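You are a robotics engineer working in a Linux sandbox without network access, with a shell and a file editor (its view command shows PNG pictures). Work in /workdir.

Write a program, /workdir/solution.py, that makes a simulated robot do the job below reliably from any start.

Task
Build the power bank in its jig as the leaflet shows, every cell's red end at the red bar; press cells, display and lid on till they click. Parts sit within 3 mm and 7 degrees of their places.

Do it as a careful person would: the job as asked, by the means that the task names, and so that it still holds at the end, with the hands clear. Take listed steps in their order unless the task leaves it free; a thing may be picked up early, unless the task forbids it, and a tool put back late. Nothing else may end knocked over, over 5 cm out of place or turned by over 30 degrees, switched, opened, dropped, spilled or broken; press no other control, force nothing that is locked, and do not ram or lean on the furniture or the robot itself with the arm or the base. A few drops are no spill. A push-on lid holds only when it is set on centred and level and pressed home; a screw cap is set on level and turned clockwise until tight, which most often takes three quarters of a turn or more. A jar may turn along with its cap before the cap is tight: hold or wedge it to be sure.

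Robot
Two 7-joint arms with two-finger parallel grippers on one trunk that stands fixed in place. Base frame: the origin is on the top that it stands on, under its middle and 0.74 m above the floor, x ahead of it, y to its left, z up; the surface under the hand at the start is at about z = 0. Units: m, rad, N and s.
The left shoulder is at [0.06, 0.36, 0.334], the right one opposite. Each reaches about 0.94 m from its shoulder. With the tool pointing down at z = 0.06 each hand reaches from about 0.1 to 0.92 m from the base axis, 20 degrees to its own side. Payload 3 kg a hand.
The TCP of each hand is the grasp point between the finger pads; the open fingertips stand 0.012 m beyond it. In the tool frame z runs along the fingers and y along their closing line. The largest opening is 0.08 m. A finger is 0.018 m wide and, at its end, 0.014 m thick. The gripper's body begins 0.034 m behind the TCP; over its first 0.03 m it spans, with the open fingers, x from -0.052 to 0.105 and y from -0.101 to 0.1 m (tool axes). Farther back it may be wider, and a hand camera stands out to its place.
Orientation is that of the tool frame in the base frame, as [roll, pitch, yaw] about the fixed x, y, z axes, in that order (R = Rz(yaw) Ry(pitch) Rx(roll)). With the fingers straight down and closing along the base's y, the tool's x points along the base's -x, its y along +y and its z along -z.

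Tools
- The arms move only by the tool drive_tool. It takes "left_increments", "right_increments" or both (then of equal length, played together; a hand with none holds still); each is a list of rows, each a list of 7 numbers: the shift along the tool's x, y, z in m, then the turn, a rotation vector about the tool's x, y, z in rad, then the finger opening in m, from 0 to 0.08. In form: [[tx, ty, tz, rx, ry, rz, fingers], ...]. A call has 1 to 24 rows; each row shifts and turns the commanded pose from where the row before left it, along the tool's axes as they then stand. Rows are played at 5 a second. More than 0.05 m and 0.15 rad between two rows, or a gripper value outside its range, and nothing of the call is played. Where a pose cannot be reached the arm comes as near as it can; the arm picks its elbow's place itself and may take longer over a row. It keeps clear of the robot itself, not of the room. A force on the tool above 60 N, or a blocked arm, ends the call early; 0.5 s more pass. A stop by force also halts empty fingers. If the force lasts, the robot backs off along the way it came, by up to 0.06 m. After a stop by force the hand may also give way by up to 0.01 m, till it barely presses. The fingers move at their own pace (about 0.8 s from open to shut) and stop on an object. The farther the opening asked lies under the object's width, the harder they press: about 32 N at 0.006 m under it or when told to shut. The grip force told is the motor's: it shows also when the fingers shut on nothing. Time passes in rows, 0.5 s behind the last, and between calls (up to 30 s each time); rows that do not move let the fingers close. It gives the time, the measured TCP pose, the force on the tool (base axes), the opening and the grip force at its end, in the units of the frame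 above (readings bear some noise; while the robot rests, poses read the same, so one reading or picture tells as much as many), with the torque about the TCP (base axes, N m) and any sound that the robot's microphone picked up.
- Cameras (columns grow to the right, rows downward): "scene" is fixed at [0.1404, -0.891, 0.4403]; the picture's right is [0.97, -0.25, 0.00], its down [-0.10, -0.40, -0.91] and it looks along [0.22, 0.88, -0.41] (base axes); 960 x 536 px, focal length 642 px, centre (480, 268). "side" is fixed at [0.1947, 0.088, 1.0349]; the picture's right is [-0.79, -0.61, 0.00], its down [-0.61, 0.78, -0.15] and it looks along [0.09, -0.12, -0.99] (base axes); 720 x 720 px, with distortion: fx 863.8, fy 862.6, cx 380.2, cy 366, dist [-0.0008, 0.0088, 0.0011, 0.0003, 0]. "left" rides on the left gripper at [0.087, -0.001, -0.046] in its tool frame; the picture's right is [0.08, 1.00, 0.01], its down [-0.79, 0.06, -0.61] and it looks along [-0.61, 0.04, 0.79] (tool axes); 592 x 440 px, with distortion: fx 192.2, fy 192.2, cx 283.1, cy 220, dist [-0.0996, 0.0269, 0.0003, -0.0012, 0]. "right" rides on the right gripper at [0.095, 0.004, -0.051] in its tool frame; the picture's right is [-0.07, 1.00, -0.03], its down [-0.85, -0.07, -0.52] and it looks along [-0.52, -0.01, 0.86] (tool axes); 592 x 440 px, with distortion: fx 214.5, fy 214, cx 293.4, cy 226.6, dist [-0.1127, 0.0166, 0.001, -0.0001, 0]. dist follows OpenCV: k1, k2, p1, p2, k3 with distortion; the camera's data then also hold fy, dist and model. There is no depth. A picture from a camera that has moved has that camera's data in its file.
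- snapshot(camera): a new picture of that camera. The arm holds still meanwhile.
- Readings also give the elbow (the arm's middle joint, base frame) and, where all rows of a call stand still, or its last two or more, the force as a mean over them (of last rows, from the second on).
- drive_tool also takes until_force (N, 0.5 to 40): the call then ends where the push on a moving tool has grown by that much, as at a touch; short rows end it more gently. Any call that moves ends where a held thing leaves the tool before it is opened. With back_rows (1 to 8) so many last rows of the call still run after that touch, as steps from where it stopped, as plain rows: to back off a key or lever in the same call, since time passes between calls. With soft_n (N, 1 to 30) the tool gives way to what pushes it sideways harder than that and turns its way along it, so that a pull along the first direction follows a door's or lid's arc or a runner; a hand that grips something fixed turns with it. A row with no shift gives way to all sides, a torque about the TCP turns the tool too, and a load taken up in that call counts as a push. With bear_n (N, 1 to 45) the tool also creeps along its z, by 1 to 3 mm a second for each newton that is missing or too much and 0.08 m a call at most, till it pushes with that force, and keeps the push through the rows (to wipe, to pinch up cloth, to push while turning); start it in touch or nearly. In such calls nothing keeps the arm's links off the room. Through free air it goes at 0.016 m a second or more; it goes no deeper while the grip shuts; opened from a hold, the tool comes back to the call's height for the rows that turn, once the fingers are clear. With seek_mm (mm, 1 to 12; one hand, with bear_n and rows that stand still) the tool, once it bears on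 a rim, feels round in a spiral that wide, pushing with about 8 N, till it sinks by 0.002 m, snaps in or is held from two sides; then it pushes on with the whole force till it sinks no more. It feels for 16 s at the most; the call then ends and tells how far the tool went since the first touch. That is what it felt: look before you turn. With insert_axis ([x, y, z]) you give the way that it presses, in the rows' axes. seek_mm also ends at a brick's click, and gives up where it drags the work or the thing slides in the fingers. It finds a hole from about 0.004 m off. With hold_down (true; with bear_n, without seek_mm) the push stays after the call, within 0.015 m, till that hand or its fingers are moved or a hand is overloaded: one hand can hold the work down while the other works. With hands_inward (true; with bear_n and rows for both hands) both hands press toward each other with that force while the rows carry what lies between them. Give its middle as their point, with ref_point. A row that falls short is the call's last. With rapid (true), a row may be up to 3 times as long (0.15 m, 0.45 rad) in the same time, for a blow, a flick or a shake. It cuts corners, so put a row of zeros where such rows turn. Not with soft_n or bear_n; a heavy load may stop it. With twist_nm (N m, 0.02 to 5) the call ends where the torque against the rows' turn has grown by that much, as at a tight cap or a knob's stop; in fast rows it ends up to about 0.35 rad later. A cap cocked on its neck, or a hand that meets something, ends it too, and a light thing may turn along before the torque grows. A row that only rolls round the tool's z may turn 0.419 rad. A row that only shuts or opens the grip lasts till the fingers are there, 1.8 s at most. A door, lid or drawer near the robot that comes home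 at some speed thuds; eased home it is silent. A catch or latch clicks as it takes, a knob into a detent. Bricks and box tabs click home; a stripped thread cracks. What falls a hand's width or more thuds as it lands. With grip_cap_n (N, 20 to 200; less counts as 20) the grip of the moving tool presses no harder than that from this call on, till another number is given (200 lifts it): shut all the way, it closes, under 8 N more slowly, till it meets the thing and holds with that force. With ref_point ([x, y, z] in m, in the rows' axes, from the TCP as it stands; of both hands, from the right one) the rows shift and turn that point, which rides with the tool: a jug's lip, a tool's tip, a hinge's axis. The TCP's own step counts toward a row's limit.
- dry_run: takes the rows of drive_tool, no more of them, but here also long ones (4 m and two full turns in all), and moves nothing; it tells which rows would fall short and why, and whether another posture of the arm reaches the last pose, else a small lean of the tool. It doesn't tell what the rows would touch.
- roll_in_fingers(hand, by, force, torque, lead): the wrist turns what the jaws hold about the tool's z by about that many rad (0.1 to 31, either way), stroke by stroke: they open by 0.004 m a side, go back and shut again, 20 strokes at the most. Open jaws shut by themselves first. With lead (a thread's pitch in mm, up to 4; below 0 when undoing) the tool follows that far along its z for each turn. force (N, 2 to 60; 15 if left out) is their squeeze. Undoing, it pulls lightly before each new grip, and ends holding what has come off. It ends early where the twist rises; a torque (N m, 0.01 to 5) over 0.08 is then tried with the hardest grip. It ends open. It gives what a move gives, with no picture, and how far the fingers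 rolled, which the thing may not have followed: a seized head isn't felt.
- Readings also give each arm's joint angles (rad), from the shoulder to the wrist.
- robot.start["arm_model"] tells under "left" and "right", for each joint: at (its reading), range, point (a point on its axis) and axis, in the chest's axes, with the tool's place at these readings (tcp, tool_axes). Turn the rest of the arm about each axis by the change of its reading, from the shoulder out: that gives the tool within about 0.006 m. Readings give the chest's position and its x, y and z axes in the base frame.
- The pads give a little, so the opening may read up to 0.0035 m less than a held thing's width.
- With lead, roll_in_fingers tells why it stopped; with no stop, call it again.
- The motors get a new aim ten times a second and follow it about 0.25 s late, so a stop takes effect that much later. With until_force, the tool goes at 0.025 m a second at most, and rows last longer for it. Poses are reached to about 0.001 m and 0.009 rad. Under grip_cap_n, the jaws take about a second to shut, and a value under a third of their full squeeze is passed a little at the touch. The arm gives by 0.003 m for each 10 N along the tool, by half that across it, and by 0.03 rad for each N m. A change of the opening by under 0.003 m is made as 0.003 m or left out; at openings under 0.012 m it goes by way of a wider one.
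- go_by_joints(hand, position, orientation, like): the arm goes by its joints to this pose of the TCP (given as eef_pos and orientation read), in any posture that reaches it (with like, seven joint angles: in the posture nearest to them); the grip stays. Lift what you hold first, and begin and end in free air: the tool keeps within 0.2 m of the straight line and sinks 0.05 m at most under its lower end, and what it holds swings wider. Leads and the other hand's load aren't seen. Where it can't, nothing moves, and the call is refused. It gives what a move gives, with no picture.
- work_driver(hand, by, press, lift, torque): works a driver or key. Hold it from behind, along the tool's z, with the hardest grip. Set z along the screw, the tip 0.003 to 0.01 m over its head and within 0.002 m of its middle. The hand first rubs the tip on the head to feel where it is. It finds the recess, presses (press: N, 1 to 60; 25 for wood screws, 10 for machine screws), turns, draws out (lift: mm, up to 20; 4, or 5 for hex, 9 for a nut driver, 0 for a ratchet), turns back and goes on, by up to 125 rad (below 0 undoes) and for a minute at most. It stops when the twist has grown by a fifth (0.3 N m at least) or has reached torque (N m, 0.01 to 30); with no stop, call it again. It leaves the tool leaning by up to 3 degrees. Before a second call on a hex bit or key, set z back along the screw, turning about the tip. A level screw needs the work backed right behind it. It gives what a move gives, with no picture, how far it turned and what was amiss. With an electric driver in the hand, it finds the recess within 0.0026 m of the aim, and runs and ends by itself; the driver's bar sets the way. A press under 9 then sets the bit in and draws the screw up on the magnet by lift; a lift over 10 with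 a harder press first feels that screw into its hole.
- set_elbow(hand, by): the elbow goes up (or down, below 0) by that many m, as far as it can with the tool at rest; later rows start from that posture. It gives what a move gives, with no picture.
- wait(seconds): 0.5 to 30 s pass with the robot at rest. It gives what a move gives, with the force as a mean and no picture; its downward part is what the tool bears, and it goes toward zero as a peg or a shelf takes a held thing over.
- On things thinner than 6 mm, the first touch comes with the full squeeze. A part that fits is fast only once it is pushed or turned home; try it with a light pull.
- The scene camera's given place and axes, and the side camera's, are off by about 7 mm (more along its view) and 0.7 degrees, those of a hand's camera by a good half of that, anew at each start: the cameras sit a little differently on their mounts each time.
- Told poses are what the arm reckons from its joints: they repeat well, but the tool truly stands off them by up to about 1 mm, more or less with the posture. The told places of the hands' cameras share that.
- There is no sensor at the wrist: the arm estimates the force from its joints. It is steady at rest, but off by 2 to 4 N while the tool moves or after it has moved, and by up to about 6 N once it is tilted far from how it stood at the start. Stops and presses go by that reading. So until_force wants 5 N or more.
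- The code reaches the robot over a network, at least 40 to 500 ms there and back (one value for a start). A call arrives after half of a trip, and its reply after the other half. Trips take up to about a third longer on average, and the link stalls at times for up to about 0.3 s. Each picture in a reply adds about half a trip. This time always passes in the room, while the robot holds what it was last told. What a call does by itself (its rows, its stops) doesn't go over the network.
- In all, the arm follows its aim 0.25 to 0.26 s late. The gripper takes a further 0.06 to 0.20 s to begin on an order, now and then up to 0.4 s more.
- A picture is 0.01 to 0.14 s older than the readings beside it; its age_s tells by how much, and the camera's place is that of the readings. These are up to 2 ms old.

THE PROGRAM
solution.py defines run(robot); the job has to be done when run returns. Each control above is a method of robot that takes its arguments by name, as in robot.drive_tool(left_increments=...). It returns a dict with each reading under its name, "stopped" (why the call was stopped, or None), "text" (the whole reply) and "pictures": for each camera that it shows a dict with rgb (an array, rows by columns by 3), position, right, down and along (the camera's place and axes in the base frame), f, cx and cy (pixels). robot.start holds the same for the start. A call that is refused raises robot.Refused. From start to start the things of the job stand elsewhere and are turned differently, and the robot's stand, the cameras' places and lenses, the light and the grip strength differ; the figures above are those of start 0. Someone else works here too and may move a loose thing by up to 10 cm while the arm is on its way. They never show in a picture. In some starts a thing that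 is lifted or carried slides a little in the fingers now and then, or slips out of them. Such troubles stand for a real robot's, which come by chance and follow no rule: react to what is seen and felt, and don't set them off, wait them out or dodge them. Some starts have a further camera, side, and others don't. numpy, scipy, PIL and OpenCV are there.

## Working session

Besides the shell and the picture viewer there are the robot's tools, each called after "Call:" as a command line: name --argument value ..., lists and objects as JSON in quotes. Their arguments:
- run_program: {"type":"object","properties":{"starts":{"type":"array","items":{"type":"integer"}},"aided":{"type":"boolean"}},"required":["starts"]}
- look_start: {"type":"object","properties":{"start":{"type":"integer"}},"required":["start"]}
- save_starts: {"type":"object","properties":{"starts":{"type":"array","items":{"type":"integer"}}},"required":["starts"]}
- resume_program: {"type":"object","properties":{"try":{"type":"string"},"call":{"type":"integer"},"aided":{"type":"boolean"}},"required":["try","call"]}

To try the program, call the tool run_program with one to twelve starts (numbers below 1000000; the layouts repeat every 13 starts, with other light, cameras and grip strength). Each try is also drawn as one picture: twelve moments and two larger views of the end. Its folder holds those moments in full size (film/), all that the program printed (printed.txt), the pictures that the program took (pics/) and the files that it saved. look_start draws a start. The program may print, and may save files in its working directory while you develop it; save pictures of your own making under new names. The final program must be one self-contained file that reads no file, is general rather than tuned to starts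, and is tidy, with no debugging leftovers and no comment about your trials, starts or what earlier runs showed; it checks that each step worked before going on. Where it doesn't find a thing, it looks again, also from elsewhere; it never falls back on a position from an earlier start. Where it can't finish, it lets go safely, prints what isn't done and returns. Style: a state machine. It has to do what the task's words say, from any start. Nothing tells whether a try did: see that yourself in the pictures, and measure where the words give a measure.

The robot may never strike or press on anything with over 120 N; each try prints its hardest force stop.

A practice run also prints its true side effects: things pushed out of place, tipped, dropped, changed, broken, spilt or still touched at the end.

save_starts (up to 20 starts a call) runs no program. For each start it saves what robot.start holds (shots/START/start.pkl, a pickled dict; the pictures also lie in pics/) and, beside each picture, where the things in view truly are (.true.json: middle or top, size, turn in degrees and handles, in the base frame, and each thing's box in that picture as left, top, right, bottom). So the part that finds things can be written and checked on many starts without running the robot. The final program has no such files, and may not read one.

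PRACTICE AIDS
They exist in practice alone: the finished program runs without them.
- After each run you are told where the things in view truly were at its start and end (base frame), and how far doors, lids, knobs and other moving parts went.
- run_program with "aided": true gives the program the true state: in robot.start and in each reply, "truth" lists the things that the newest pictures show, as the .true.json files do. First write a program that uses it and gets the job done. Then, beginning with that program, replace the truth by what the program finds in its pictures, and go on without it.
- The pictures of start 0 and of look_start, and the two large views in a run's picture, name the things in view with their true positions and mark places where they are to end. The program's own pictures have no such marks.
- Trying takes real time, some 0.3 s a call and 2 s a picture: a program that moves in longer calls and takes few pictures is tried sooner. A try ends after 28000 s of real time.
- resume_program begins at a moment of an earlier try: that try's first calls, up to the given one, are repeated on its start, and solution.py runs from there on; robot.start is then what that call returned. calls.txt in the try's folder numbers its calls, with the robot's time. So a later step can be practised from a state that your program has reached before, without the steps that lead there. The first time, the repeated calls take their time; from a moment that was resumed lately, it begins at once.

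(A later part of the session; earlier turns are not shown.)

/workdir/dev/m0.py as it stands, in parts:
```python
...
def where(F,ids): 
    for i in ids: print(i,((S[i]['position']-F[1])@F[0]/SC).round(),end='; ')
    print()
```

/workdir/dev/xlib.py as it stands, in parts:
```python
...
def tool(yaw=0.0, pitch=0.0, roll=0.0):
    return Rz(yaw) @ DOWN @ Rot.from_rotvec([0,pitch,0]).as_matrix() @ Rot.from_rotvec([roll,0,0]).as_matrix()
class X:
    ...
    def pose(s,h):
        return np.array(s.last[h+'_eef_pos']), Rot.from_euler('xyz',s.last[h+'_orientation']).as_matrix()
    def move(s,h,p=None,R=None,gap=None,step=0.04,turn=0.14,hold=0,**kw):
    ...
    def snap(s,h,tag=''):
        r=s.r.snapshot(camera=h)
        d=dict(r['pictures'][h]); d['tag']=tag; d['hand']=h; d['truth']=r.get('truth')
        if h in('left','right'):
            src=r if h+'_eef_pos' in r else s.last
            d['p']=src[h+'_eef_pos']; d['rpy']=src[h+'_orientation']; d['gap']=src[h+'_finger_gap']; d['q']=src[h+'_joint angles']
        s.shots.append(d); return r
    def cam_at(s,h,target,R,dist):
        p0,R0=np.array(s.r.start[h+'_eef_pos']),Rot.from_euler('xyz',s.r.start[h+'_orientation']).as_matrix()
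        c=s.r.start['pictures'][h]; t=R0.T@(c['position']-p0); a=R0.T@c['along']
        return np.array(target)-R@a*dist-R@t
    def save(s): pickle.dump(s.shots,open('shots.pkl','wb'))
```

View /workdir/v/a.png

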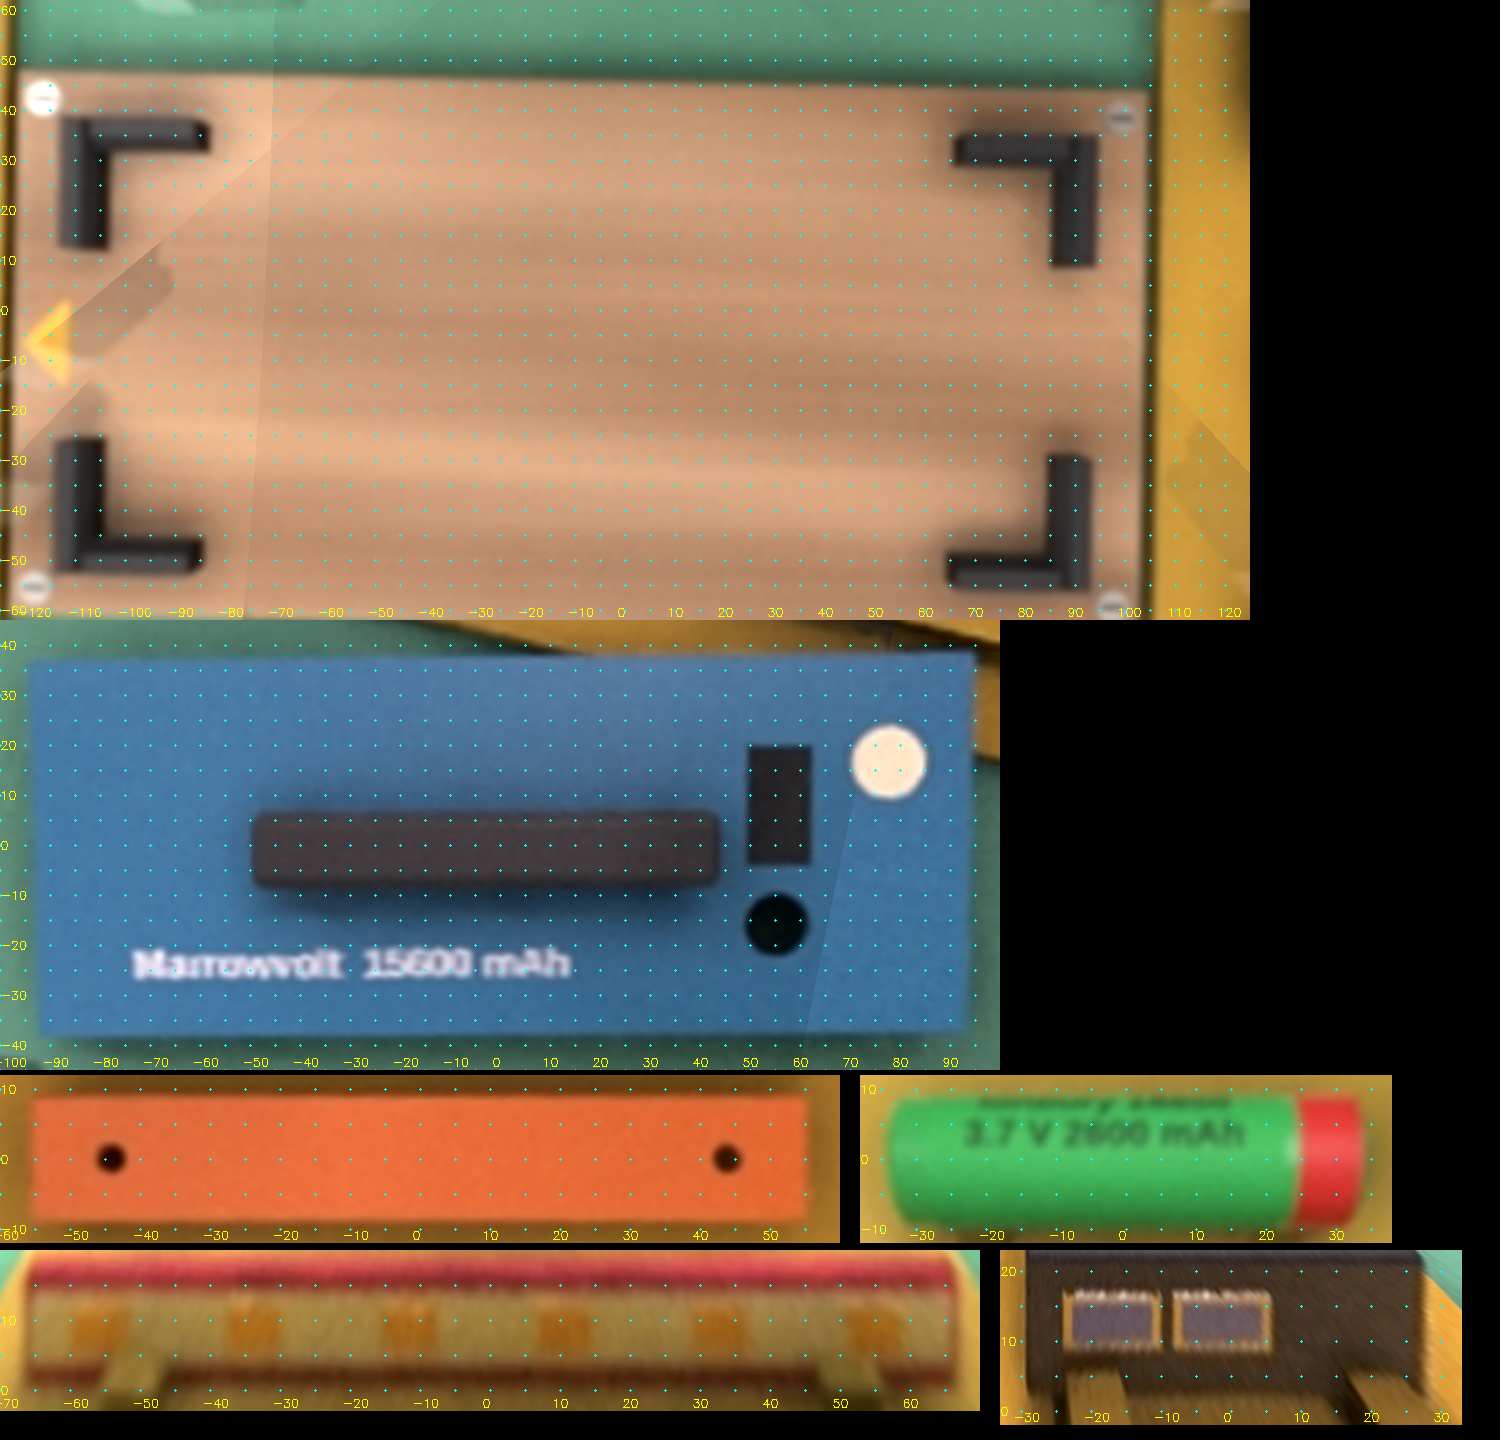

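```bash
cd /workdir
cat > dev/x3.py <<'E'
def run(robot):
    x=X(robot)
    for h,sg in (('left',1),('right',-1)):
        p,_=x.pose(h); x.move(h,[p[0],p[1],max(p[2],0.32)]); x.move(h,[0.42,p[1],0.33])
    x.move('left',[0.42,0.42,0.33])
    for h,sg in (('right',-1),('left',1)):
        for cx,cy,yaw,pitch in [(0.37,0.50,0,0.45),(0.37,0.35,0,0.45),(0.37,0.20,0,0.45),(0.37,0.05,0,0.45),(0.22,0.02,-0.9,0.45),(0.20,0.13,-0.6,0.55),(0.30,0.28,0,0.58),(0.30,0.48,0,0.58)]:
            R=tool(yaw*sg,pitch); x.move(h,x.cam_at(h,(cx,cy*sg,0.26),R,0),R,hold=2); x.snap(h,'survey')
            if np.abs(x.err[0]).max()>0.003: print(h,cx,cy,x.err)
        for yaw,pitch in [(0.5,0.0),(0.5,0.5),(-0.5,0.5),(-0.5,0),(-1.5,0),(-1.5,0.5),(-2.5,0.3),(-2.5,0)]:
            R=tool(yaw*sg,pitch); x.move(h,x.cam_at(h,(0.31,0,0),R,0.24),R,hold=2); x.snap(h,'orbit')
            if np.abs(x.err[0]).max()>0.003: print(h,yaw,pitch,x.err)
        x.move(h,[0.42,0.42*sg,0.33],tool(0,0))
    x.shots[0]['arm_model']=robot.start['arm_model']
    x.save()
E
cat dev/xlib.py dev/x3.py > solution.py
```

```text
(no output)
```

```bash
cd /workdir; mkdir -p src; cat > src/a_head.py <<'E'
"""Builds the power bank in its jig with two arms and their hand cameras.

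Lengths are in mm and angles in rad, except where the robot is spoken to. A pose is a 4 x 4 matrix.
A part's own axes are those of the finished power bank: x from the cells toward the board,
y toward the red bar, z up.
"""
import itertools

import cv2
import numpy as np
from scipy.spatial.transform import Rotation

X, Y, Z = np.eye(3)


# ---------------------------------------------------------------------------------------- geometry

def pose(at=(0, 0, 0), turn=(0, 0, 0)):
    T = np.eye(4)
    T[:3, :3] = Rotation.from_rotvec(np.array(turn, float)).as_matrix()
    T[:3, 3] = at
    return T


def inverse(T):
    return np.linalg.inv(T)


def carry(T, points):
    return np.asarray(points) @ T[:3, :3].T + T[:3, 3]


def nudged(T, step):
    """T shifted by step[:3] and turned about its own origin by step[3:], both in base axes."""
    out = pose(turn=step[3:]) @ T
    out[:3, 3] = T[:3, 3] + step[:3]
    return out


def difference(T, origin):
    """The step that nudges origin into T."""
    turn = Rotation.from_matrix(T[:3, :3] @ origin[:3, :3].T).as_rotvec()
    return np.r_[T[:3, 3] - origin[:3, 3], turn]


def raised(T, by):
    return pose(by * Z) @ T


def unit(v):
    return v / np.maximum(np.linalg.norm(v, axis=-1, keepdims=True), 1e-12)


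def dot(a, b):
    return (a * b).sum(-1)


def wrapped(angle):
    return (angle + np.pi) % (2 * np.pi) - np.pi


def heading(v):
    return np.arctan2(v[1], v[0])


def angle_between(a, b):
    return np.arccos(np.clip(dot(unit(a), unit(b)), -1, 1))
E
cat > src/b_shapes.py <<'E'


# ------------------------------------------------------------------------------- the parts' shapes
# Sizes of the kit at scale 1. The true scale is measured along with the cameras.

JIG_PLATE = (114.0, 54.5, 8.0)              # half length, half width, height
JIG_SCREW = (108.0, 48.8, 3.4)              # x, y, radius
JIG_END_STOP = (95.0, 102.0, 18.5, 44.5)    # x from, to, y from, to
JIG_SIDE_STOP = (74.5, 95.0, 38.5, 44.5)
JIG_STOP_HEIGHT = 6.0
SHELL = (93.4, 37.6, 12.0, 1.8, 2.0)        # half length, half width, height, wall, floor
SHELL_SIGN = (24.0, 4.0, 1.0)               # y, half length and half width of the + and - strokes
LEDGE = (48.7, 83.5, 1.0, 21.8, 8.5)        # both x, half width, half length, height
PITCH = 21.9                                # from cell to cell
BAYS_X = -23.9                              # the middle of the six bays
RIB = (1.5, 32.3, 13.0)                     # half width, half length, height
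BAR = (67.0, 1.2, 17.0)
BOARD = (19.8, 25.8, 1.6)
SOCKET = (5.3, 19.6, -17.0, -1.3, 6.5, 8.6)  # x from, to, both y, half width, top
LAMP_AT = (10.2, 16.3)
DISPLAY_AT = (-11.2, 8.0)
SWITCH_AT = (-11.2, -16.4)
SWITCH = (4.0, 4.6, 10.0)                   # half width, top, top of the stem
BOARD_HOLE = (1.3, 4.0, -21.3, 2.0)         # x, both y, radius
DIODE = (2.6, 1.8)                          # radius, top
RING = (8.6, 7.7, 4.6)                      # outer and inner radius, top
FRAME = (8.5, 14.5, 1.0, 4.1)               # half width, half length, wall, top
PLATE = (1.2, 29.2, 20.3)
CELL = (9.1, 32.4, 23.5)                    # radius, half length, where the red band begins
STRAP = (55.5, 9.0, 2.4)
STRAP_HOLE = (43.8, 2.1)
BUTTON = (5.5, 13.4)
REFLECTOR = (7.4, 10.0, 6.3)                # radius, height, radius of the lens
DISPLAY = (7.0, 12.9, 10.0, 5.7, 11.6)      # half width, half length, height, the same of the screen
LID = (93.4, 37.6, 13.0)
HANDLE = (-44.0, 42.0, 7.0, 21.0, 29.0)     # x from, to, half width, z from, to
LID_WINDOW = (55.0, 8.0, 6.2, 11.8)
LID_LENS = (77.0, 16.3, 7.3)
LID_HOLE = (55.0, -16.4, 6.3)

WHITE, BLACK, RED, BLUE, GREEN, YELLOW = range(6)


class Shape:
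    """Boxes that fill a part, and points on the edges by which it is seen.

    An edge point has the normal of its face, the way out of the face and the face's colour.
    A rim point shows only where the edge is part of the outline.
    """

    def __init__(self, spacing):
        self.spacing = spacing
        self.edges, self.flanks, self.solids = [], [], []

    def solid(self, a, b):
        self.solids.append((np.minimum(a, b), np.maximum(a, b)))

    def spread(self, a, b):
        a, b = np.array(a, float), np.array(b, float)
        count = max(1, round(np.linalg.norm(b - a) / self.spacing))
        return a + np.outer((np.arange(count) + 0.7) / (count + 0.4), b - a)

    def line(self, a, b, normal, out, colour, rim=False):
        self.edges += [np.r_[p, normal, out, colour, rim] for p in self.spread(a, b)]

    def patch(self, a, b, colour, normal=Z, rim=False):
        middle, half = np.add(a, b) / 2, np.abs(np.subtract(b, a)) / 2
        for out in (X, -X, Y, -Y, Z, -Z):
            if out @ normal == 0:
                along = np.cross(normal, out) * half
                self.line(middle + out * half - along, middle + out * half + along, normal, out, colour, rim)

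    def box(self, a, b, colour):
        self.solid(a, b)
        middle, half = np.add(a, b) / 2, np.abs(np.subtract(b, a)) / 2
        for normal in (X, -X, Y, -Y, Z, -Z):
            centre, span = middle + normal * half, half * (normal == 0)
            self.patch(centre - span, centre + span, colour, normal, rim=True)

    def spokes(self, radius, axis):
        turns = np.linspace(0, 2 * np.pi, max(12, 4 * round(1.6 * radius / self.spacing)), endpoint=False)
        return np.outer(np.cos(turns), X) + np.outer(np.sin(turns), np.cross(axis, X))

    def disc(self, centre, radius, colour, normal=Z, rim=False, hole=False):
        for spoke in self.spokes(radius, normal):
            self.edges.append(np.r_[centre + radius * spoke, normal, -spoke if hole else spoke, colour, rim])

    def girdle(self, centre, radius, out, colour, rim=False):
        for spoke in self.spokes(radius, out):
            self.edges.append(np.r_[centre + radius * spoke, spoke, out, colour, rim])

    def flank(self, a, b, radius, colour):
        self.flanks += [np.r_[p, unit(np.subtract(b, a)), radius, colour] for p in self.spread(a, b)]

    def done(self):
        self.edges = np.array(self.edges).reshape(-1, 11)
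        self.flanks = np.array(self.flanks).reshape(-1, 8)
        self.solids = np.array(self.solids, float)
        self.low, self.high = self.solids[:, 0].min(0), self.solids[:, 1].max(0)
        return self

    def seen_from(self, eye):
        """Points, tangents, ways out and colours of the edges that face an eye."""
        point, normal, out = self.edges[:, :3], self.edges[:, 3:6], self.edges[:, 6:9]
        colour, rim = self.edges[:, 9], self.edges[:, 10] > 0
        sight = unit(eye - point)
        shows = np.where(rim, (dot(normal, sight) > 0) & (dot(out, sight) <= 0), dot(normal, sight) > 0.3)
        found = [(point[shows], np.cross(normal, out)[shows], (out + normal * rim[:, None])[shows], colour[shows])]
        centre, axis, radius = self.flanks[:, :3], self.flanks[:, 3:6], self.flanks[:, 6:7]
        toward = eye - centre - dot(eye - centre, axis)[:, None] * axis
        lean = np.minimum(radius / np.linalg.norm(toward, axis=1, keepdims=True), 1)
        for side in (1, -1):
            spoke = unit(toward) * lean + side * np.cross(axis, unit(toward)) * np.sqrt(1 - lean ** 2)
            found.append((centre + radius * spoke, axis, spoke, self.flanks[:, 7]))
        point, tangent, out, colour = (np.concatenate(part) for part in zip(*found))
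        return point, tangent, out, colour.astype(int)


def jig_shape():
    """The origin is the middle of the plate's top."""
    s = Shape(4.0)
    x, y, height = JIG_PLATE
    s.solid((-x, -y, -height), (x, y, 0))
    for sx, sy in itertools.product((1, -1), repeat=2):
        s.disc(np.array([sx * JIG_SCREW[0], sy * JIG_SCREW[1], 0.3]), JIG_SCREW[2], WHITE)
        top, flip = JIG_STOP_HEIGHT, np.array([sx, sy, 1])
        x0, x1, y0, y1 = JIG_END_STOP
        s.solid(flip * (x0, y0, 0), flip * (x1, y1, top))
        s.line(flip * (x1, y0, top), flip * (x1, y1, top), Z, sx * X, BLACK, rim=True)
        s.line(flip * (x1, y0, 0), flip * (x1, y1, 0), sx * X, -Z, BLACK, rim=True)
        s.line(flip * (x0, y0, 0), flip * (x0, JIG_SIDE_STOP[2], 0), -sx * X, -Z, BLACK, rim=True)
        x0, x1, y0, y1 = JIG_SIDE_STOP
        s.solid(flip * (x0, y0, 0), flip * (x1, y1, top))
        s.line(flip * (x0, y1, top), flip * (x1, y1, top), Z, sy * Y, BLACK, rim=True)
        s.line(flip * (x0, y1, 0), flip * (x1, y1, 0), sy * Y, -Z, BLACK, rim=True)
        s.line(flip * (x0, y0, 0), flip * (x1, y0, 0), -sy * Y, -Z, BLACK, rim=True)
    for side in (1, -1):
        s.line((-x, side * y, 0), (x, side * y, 0), Z, side * Y, RED, rim=True)
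    return s.done()


def bay_x(index):
    return BAYS_X + (index - 2.5) * PITCH


def shell_shape():
    s = Shape(3.0)
    x, y, height, wall, floor = SHELL
    s.solid((-x, -y, 0), (x, y, floor))
    s.solid((-x, -y, 0), (wall - x, y, height))
    s.line((-x, -y, height), (-x, y, height), Z, -X, WHITE)
    for side in (1, -1):
        s.solid((-x, side * (y - wall), 0), (x, side * y, height))
        s.solid((x - 7, side * 25, 0), (x, side * y, height + 1))
        s.line((-x, side * y, height), (x, side * y, height), Z, side * Y, WHITE)
        s.line((x, side * 25, height), (x, side * y, height), Z, X, WHITE)
    for rib in range(7):
        s.solid((bay_x(rib - 0.5) - RIB[0], -RIB[1], 0), (bay_x(rib - 0.5) + RIB[0], RIB[1], RIB[2]))
    for rib in (1, 5):
        s.solid((bay_x(rib - 0.5) - 1.5, -1.5, 0), (bay_x(rib - 0.5) + 1.5, 1.5, 22.7))
    for ledge in LEDGE[:2]:
        s.solid((ledge - LEDGE[2], -LEDGE[3], 0), (ledge + LEDGE[2], LEDGE[3], LEDGE[4]))
    at, long, short = SHELL_SIGN
    for bay in map(bay_x, range(6)):
        s.patch((bay - long, -at - short, floor), (bay + long, -at + short, floor), BLACK)
        for arm, across in ((X, Y), (-X, Y), (Y, X), (-Y, X)):
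            middle = np.array([bay, at, floor])
            s.line(middle + long * arm, middle + long * arm, Z, arm, RED)
            for out in (across, -across):
                s.line(middle + 0.65 * long * arm + short * out, middle + 0.65 * long * arm + short * out, Z, out, RED)
    return s.done()


def bar_shape(colour, back):
    """The contacts are on the face opposite to back."""
    s = Shape(3.0)
    x, y, height = BAR
    s.solid((-x, -y, 0), (x, y, height))
    s.patch((-x, back * y, 0), (x, back * y, height), colour, back * Y, rim=True)
    s.line((-x, back * y, height), (x, back * y, height), Z, back * Y, colour, rim=True)
    s.line((-x, -back * y, height), (x, -back * y, height), Z, -back * Y, colour, rim=True)
    s.spacing = 0.8
    for end in (1, -1):
        s.line((end * x, -0.6 * y, height), (end * x, 0.6 * y, height), Z, end * X, colour, rim=True)
        s.patch((end * x, -y, 0), (end * x, y, height), colour, end * X, rim=True)
    return s.done()


def board_shape():
    s = Shape(2.0)
    x, y, top = BOARD
    s.box((-x, -y, 0), (x, y, top), BLUE)
    for at in SOCKET[2:4]:
        s.solid((SOCKET[0], at - SOCKET[4], top), (SOCKET[1], at + SOCKET[4], SOCKET[5]))
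        s.patch((SOCKET[0], at - SOCKET[4], SOCKET[5]), (SOCKET[1], at + SOCKET[4], SOCKET[5]), WHITE, rim=True)
    for at in BOARD_HOLE[1:3]:
        s.disc(np.array([BOARD_HOLE[0], at, top]), BOARD_HOLE[3], BLUE, rim=True, hole=True)
    s.disc(np.r_[LAMP_AT, DIODE[1]], DIODE[0], YELLOW)
    low, high = np.subtract(SWITCH_AT, SWITCH[0]), np.add(SWITCH_AT, SWITCH[0])
    s.solid(np.r_[low, top], np.r_[high, SWITCH[1]])
    s.solid(np.r_[low + 2, top], np.r_[high - 2, SWITCH[2]])
    s.patch(np.r_[low, SWITCH[1]], np.r_[high, SWITCH[1]], WHITE, rim=True)
    return s.done()


def plate_shape():
    s = Shape(2.0)
    s.box((-PLATE[0], -PLATE[1], 0), PLATE, BLACK)
    return s.done()


def cell_shape():
    """The origin is the cell's middle."""
    s = Shape(2.0)
    radius, end, band = CELL
    for wide, high in ((0.38, 0.92), (0.7, 0.7), (0.92, 0.38)):
        s.solid((-wide * radius, -end, -high * radius), (wide * radius, end, high * radius))
    s.flank((2 - end) * Y, (band - 1) * Y, radius, GREEN)
    s.flank((band + 1) * Y, (end - 2) * Y, radius, RED)
    s.girdle(band * Y, radius, -Y, RED)
    s.girdle((end - CELL_LIP) * Y, radius, Y, RED)
    s.girdle(-end * Y, radius - 0.3, -Y, GREEN, rim=True)
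    return s.done()


def strap_shape():
    s = Shape(2.5)
    s.box((-STRAP[0], -STRAP[1], 0), STRAP, RED)
    for side in (1, -1):
        s.disc(np.array([side * STRAP_HOLE[0], 0, STRAP[2]]), STRAP_HOLE[1], RED, hole=True)
    return s.done()


def button_shape():
    s = Shape(1.2)
    radius, height = BUTTON
    for wide, long in ((0.38, 0.92), (0.7, 0.7), (0.92, 0.38)):
        s.solid((-wide * radius, -long * radius, 0), (wide * radius, long * radius, height))
    s.flank(0.5 * Z, (height - 0.5) * Z, radius, RED)
    for centre, out in ((height * Z, Z), (0 * Z, -Z)):
        s.disc(centre, radius - BUTTON_LIP, RED, out, rim=True)
        s.girdle(centre, radius - BUTTON_LIP, out, RED, rim=True)
    return s.done()


def reflector_shape():
    s = Shape(1.0)
    radius, height, lens = REFLECTOR
    for wide, long in ((0.38, 0.92), (0.7, 0.7), (0.92, 0.38)):
        s.solid((-wide * radius, -long * radius, 0), (wide * radius, long * radius, height))
    s.disc(height * Z, lens, WHITE)
    return s.done()


def display_shape():
    s = Shape(1.5)
    x, y, height, screen_x, screen_y = DISPLAY
    s.solid((-x, -y, 0), (x, y, height))
    s.patch((-x, -y, height), (x, y, height), WHITE, rim=True)
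    s.patch((-screen_x, -screen_y, height), (screen_x, screen_y, height), BLACK)
    return s.done()


def lid_shape():
    s = Shape(3.0)
    x, y, top = LID
    s.box((-x, -y, 0), (x, y, top), BLUE)
    s.solid((HANDLE[0], -HANDLE[2], top), (HANDLE[1], HANDLE[2], HANDLE[4]))
    s.patch((HANDLE[0], -HANDLE[2], HANDLE[4]), (HANDLE[1], HANDLE[2], HANDLE[4]), BLACK, rim=True)
    s.spacing = 1.5
    middle, half = np.array(LID_WINDOW[:2]), np.array(LID_WINDOW[2:])
    s.patch(np.r_[middle - half, top], np.r_[middle + half, top], BLACK)
    s.disc(np.r_[LID_LENS[:2], top], LID_LENS[2], WHITE)
    s.disc(np.r_[LID_HOLE[:2], top], LID_HOLE[2], BLUE, rim=True, hole=True)
    return s.done()


CELL_LIP = 0.5
BUTTON_LIP = 0.2
SHAPES = {"jig": jig_shape(), "shell": shell_shape(), "red bar": bar_shape(RED, 1), "black bar": bar_shape(BLACK, -1),
          "board": board_shape(), "port plate": plate_shape(), "cell": cell_shape(), "strap": strap_shape(),
          "button": button_shape(), "reflector": reflector_shape(), "display": display_shape(), "lid": lid_shape()}
E
```

```text
(no output)
```

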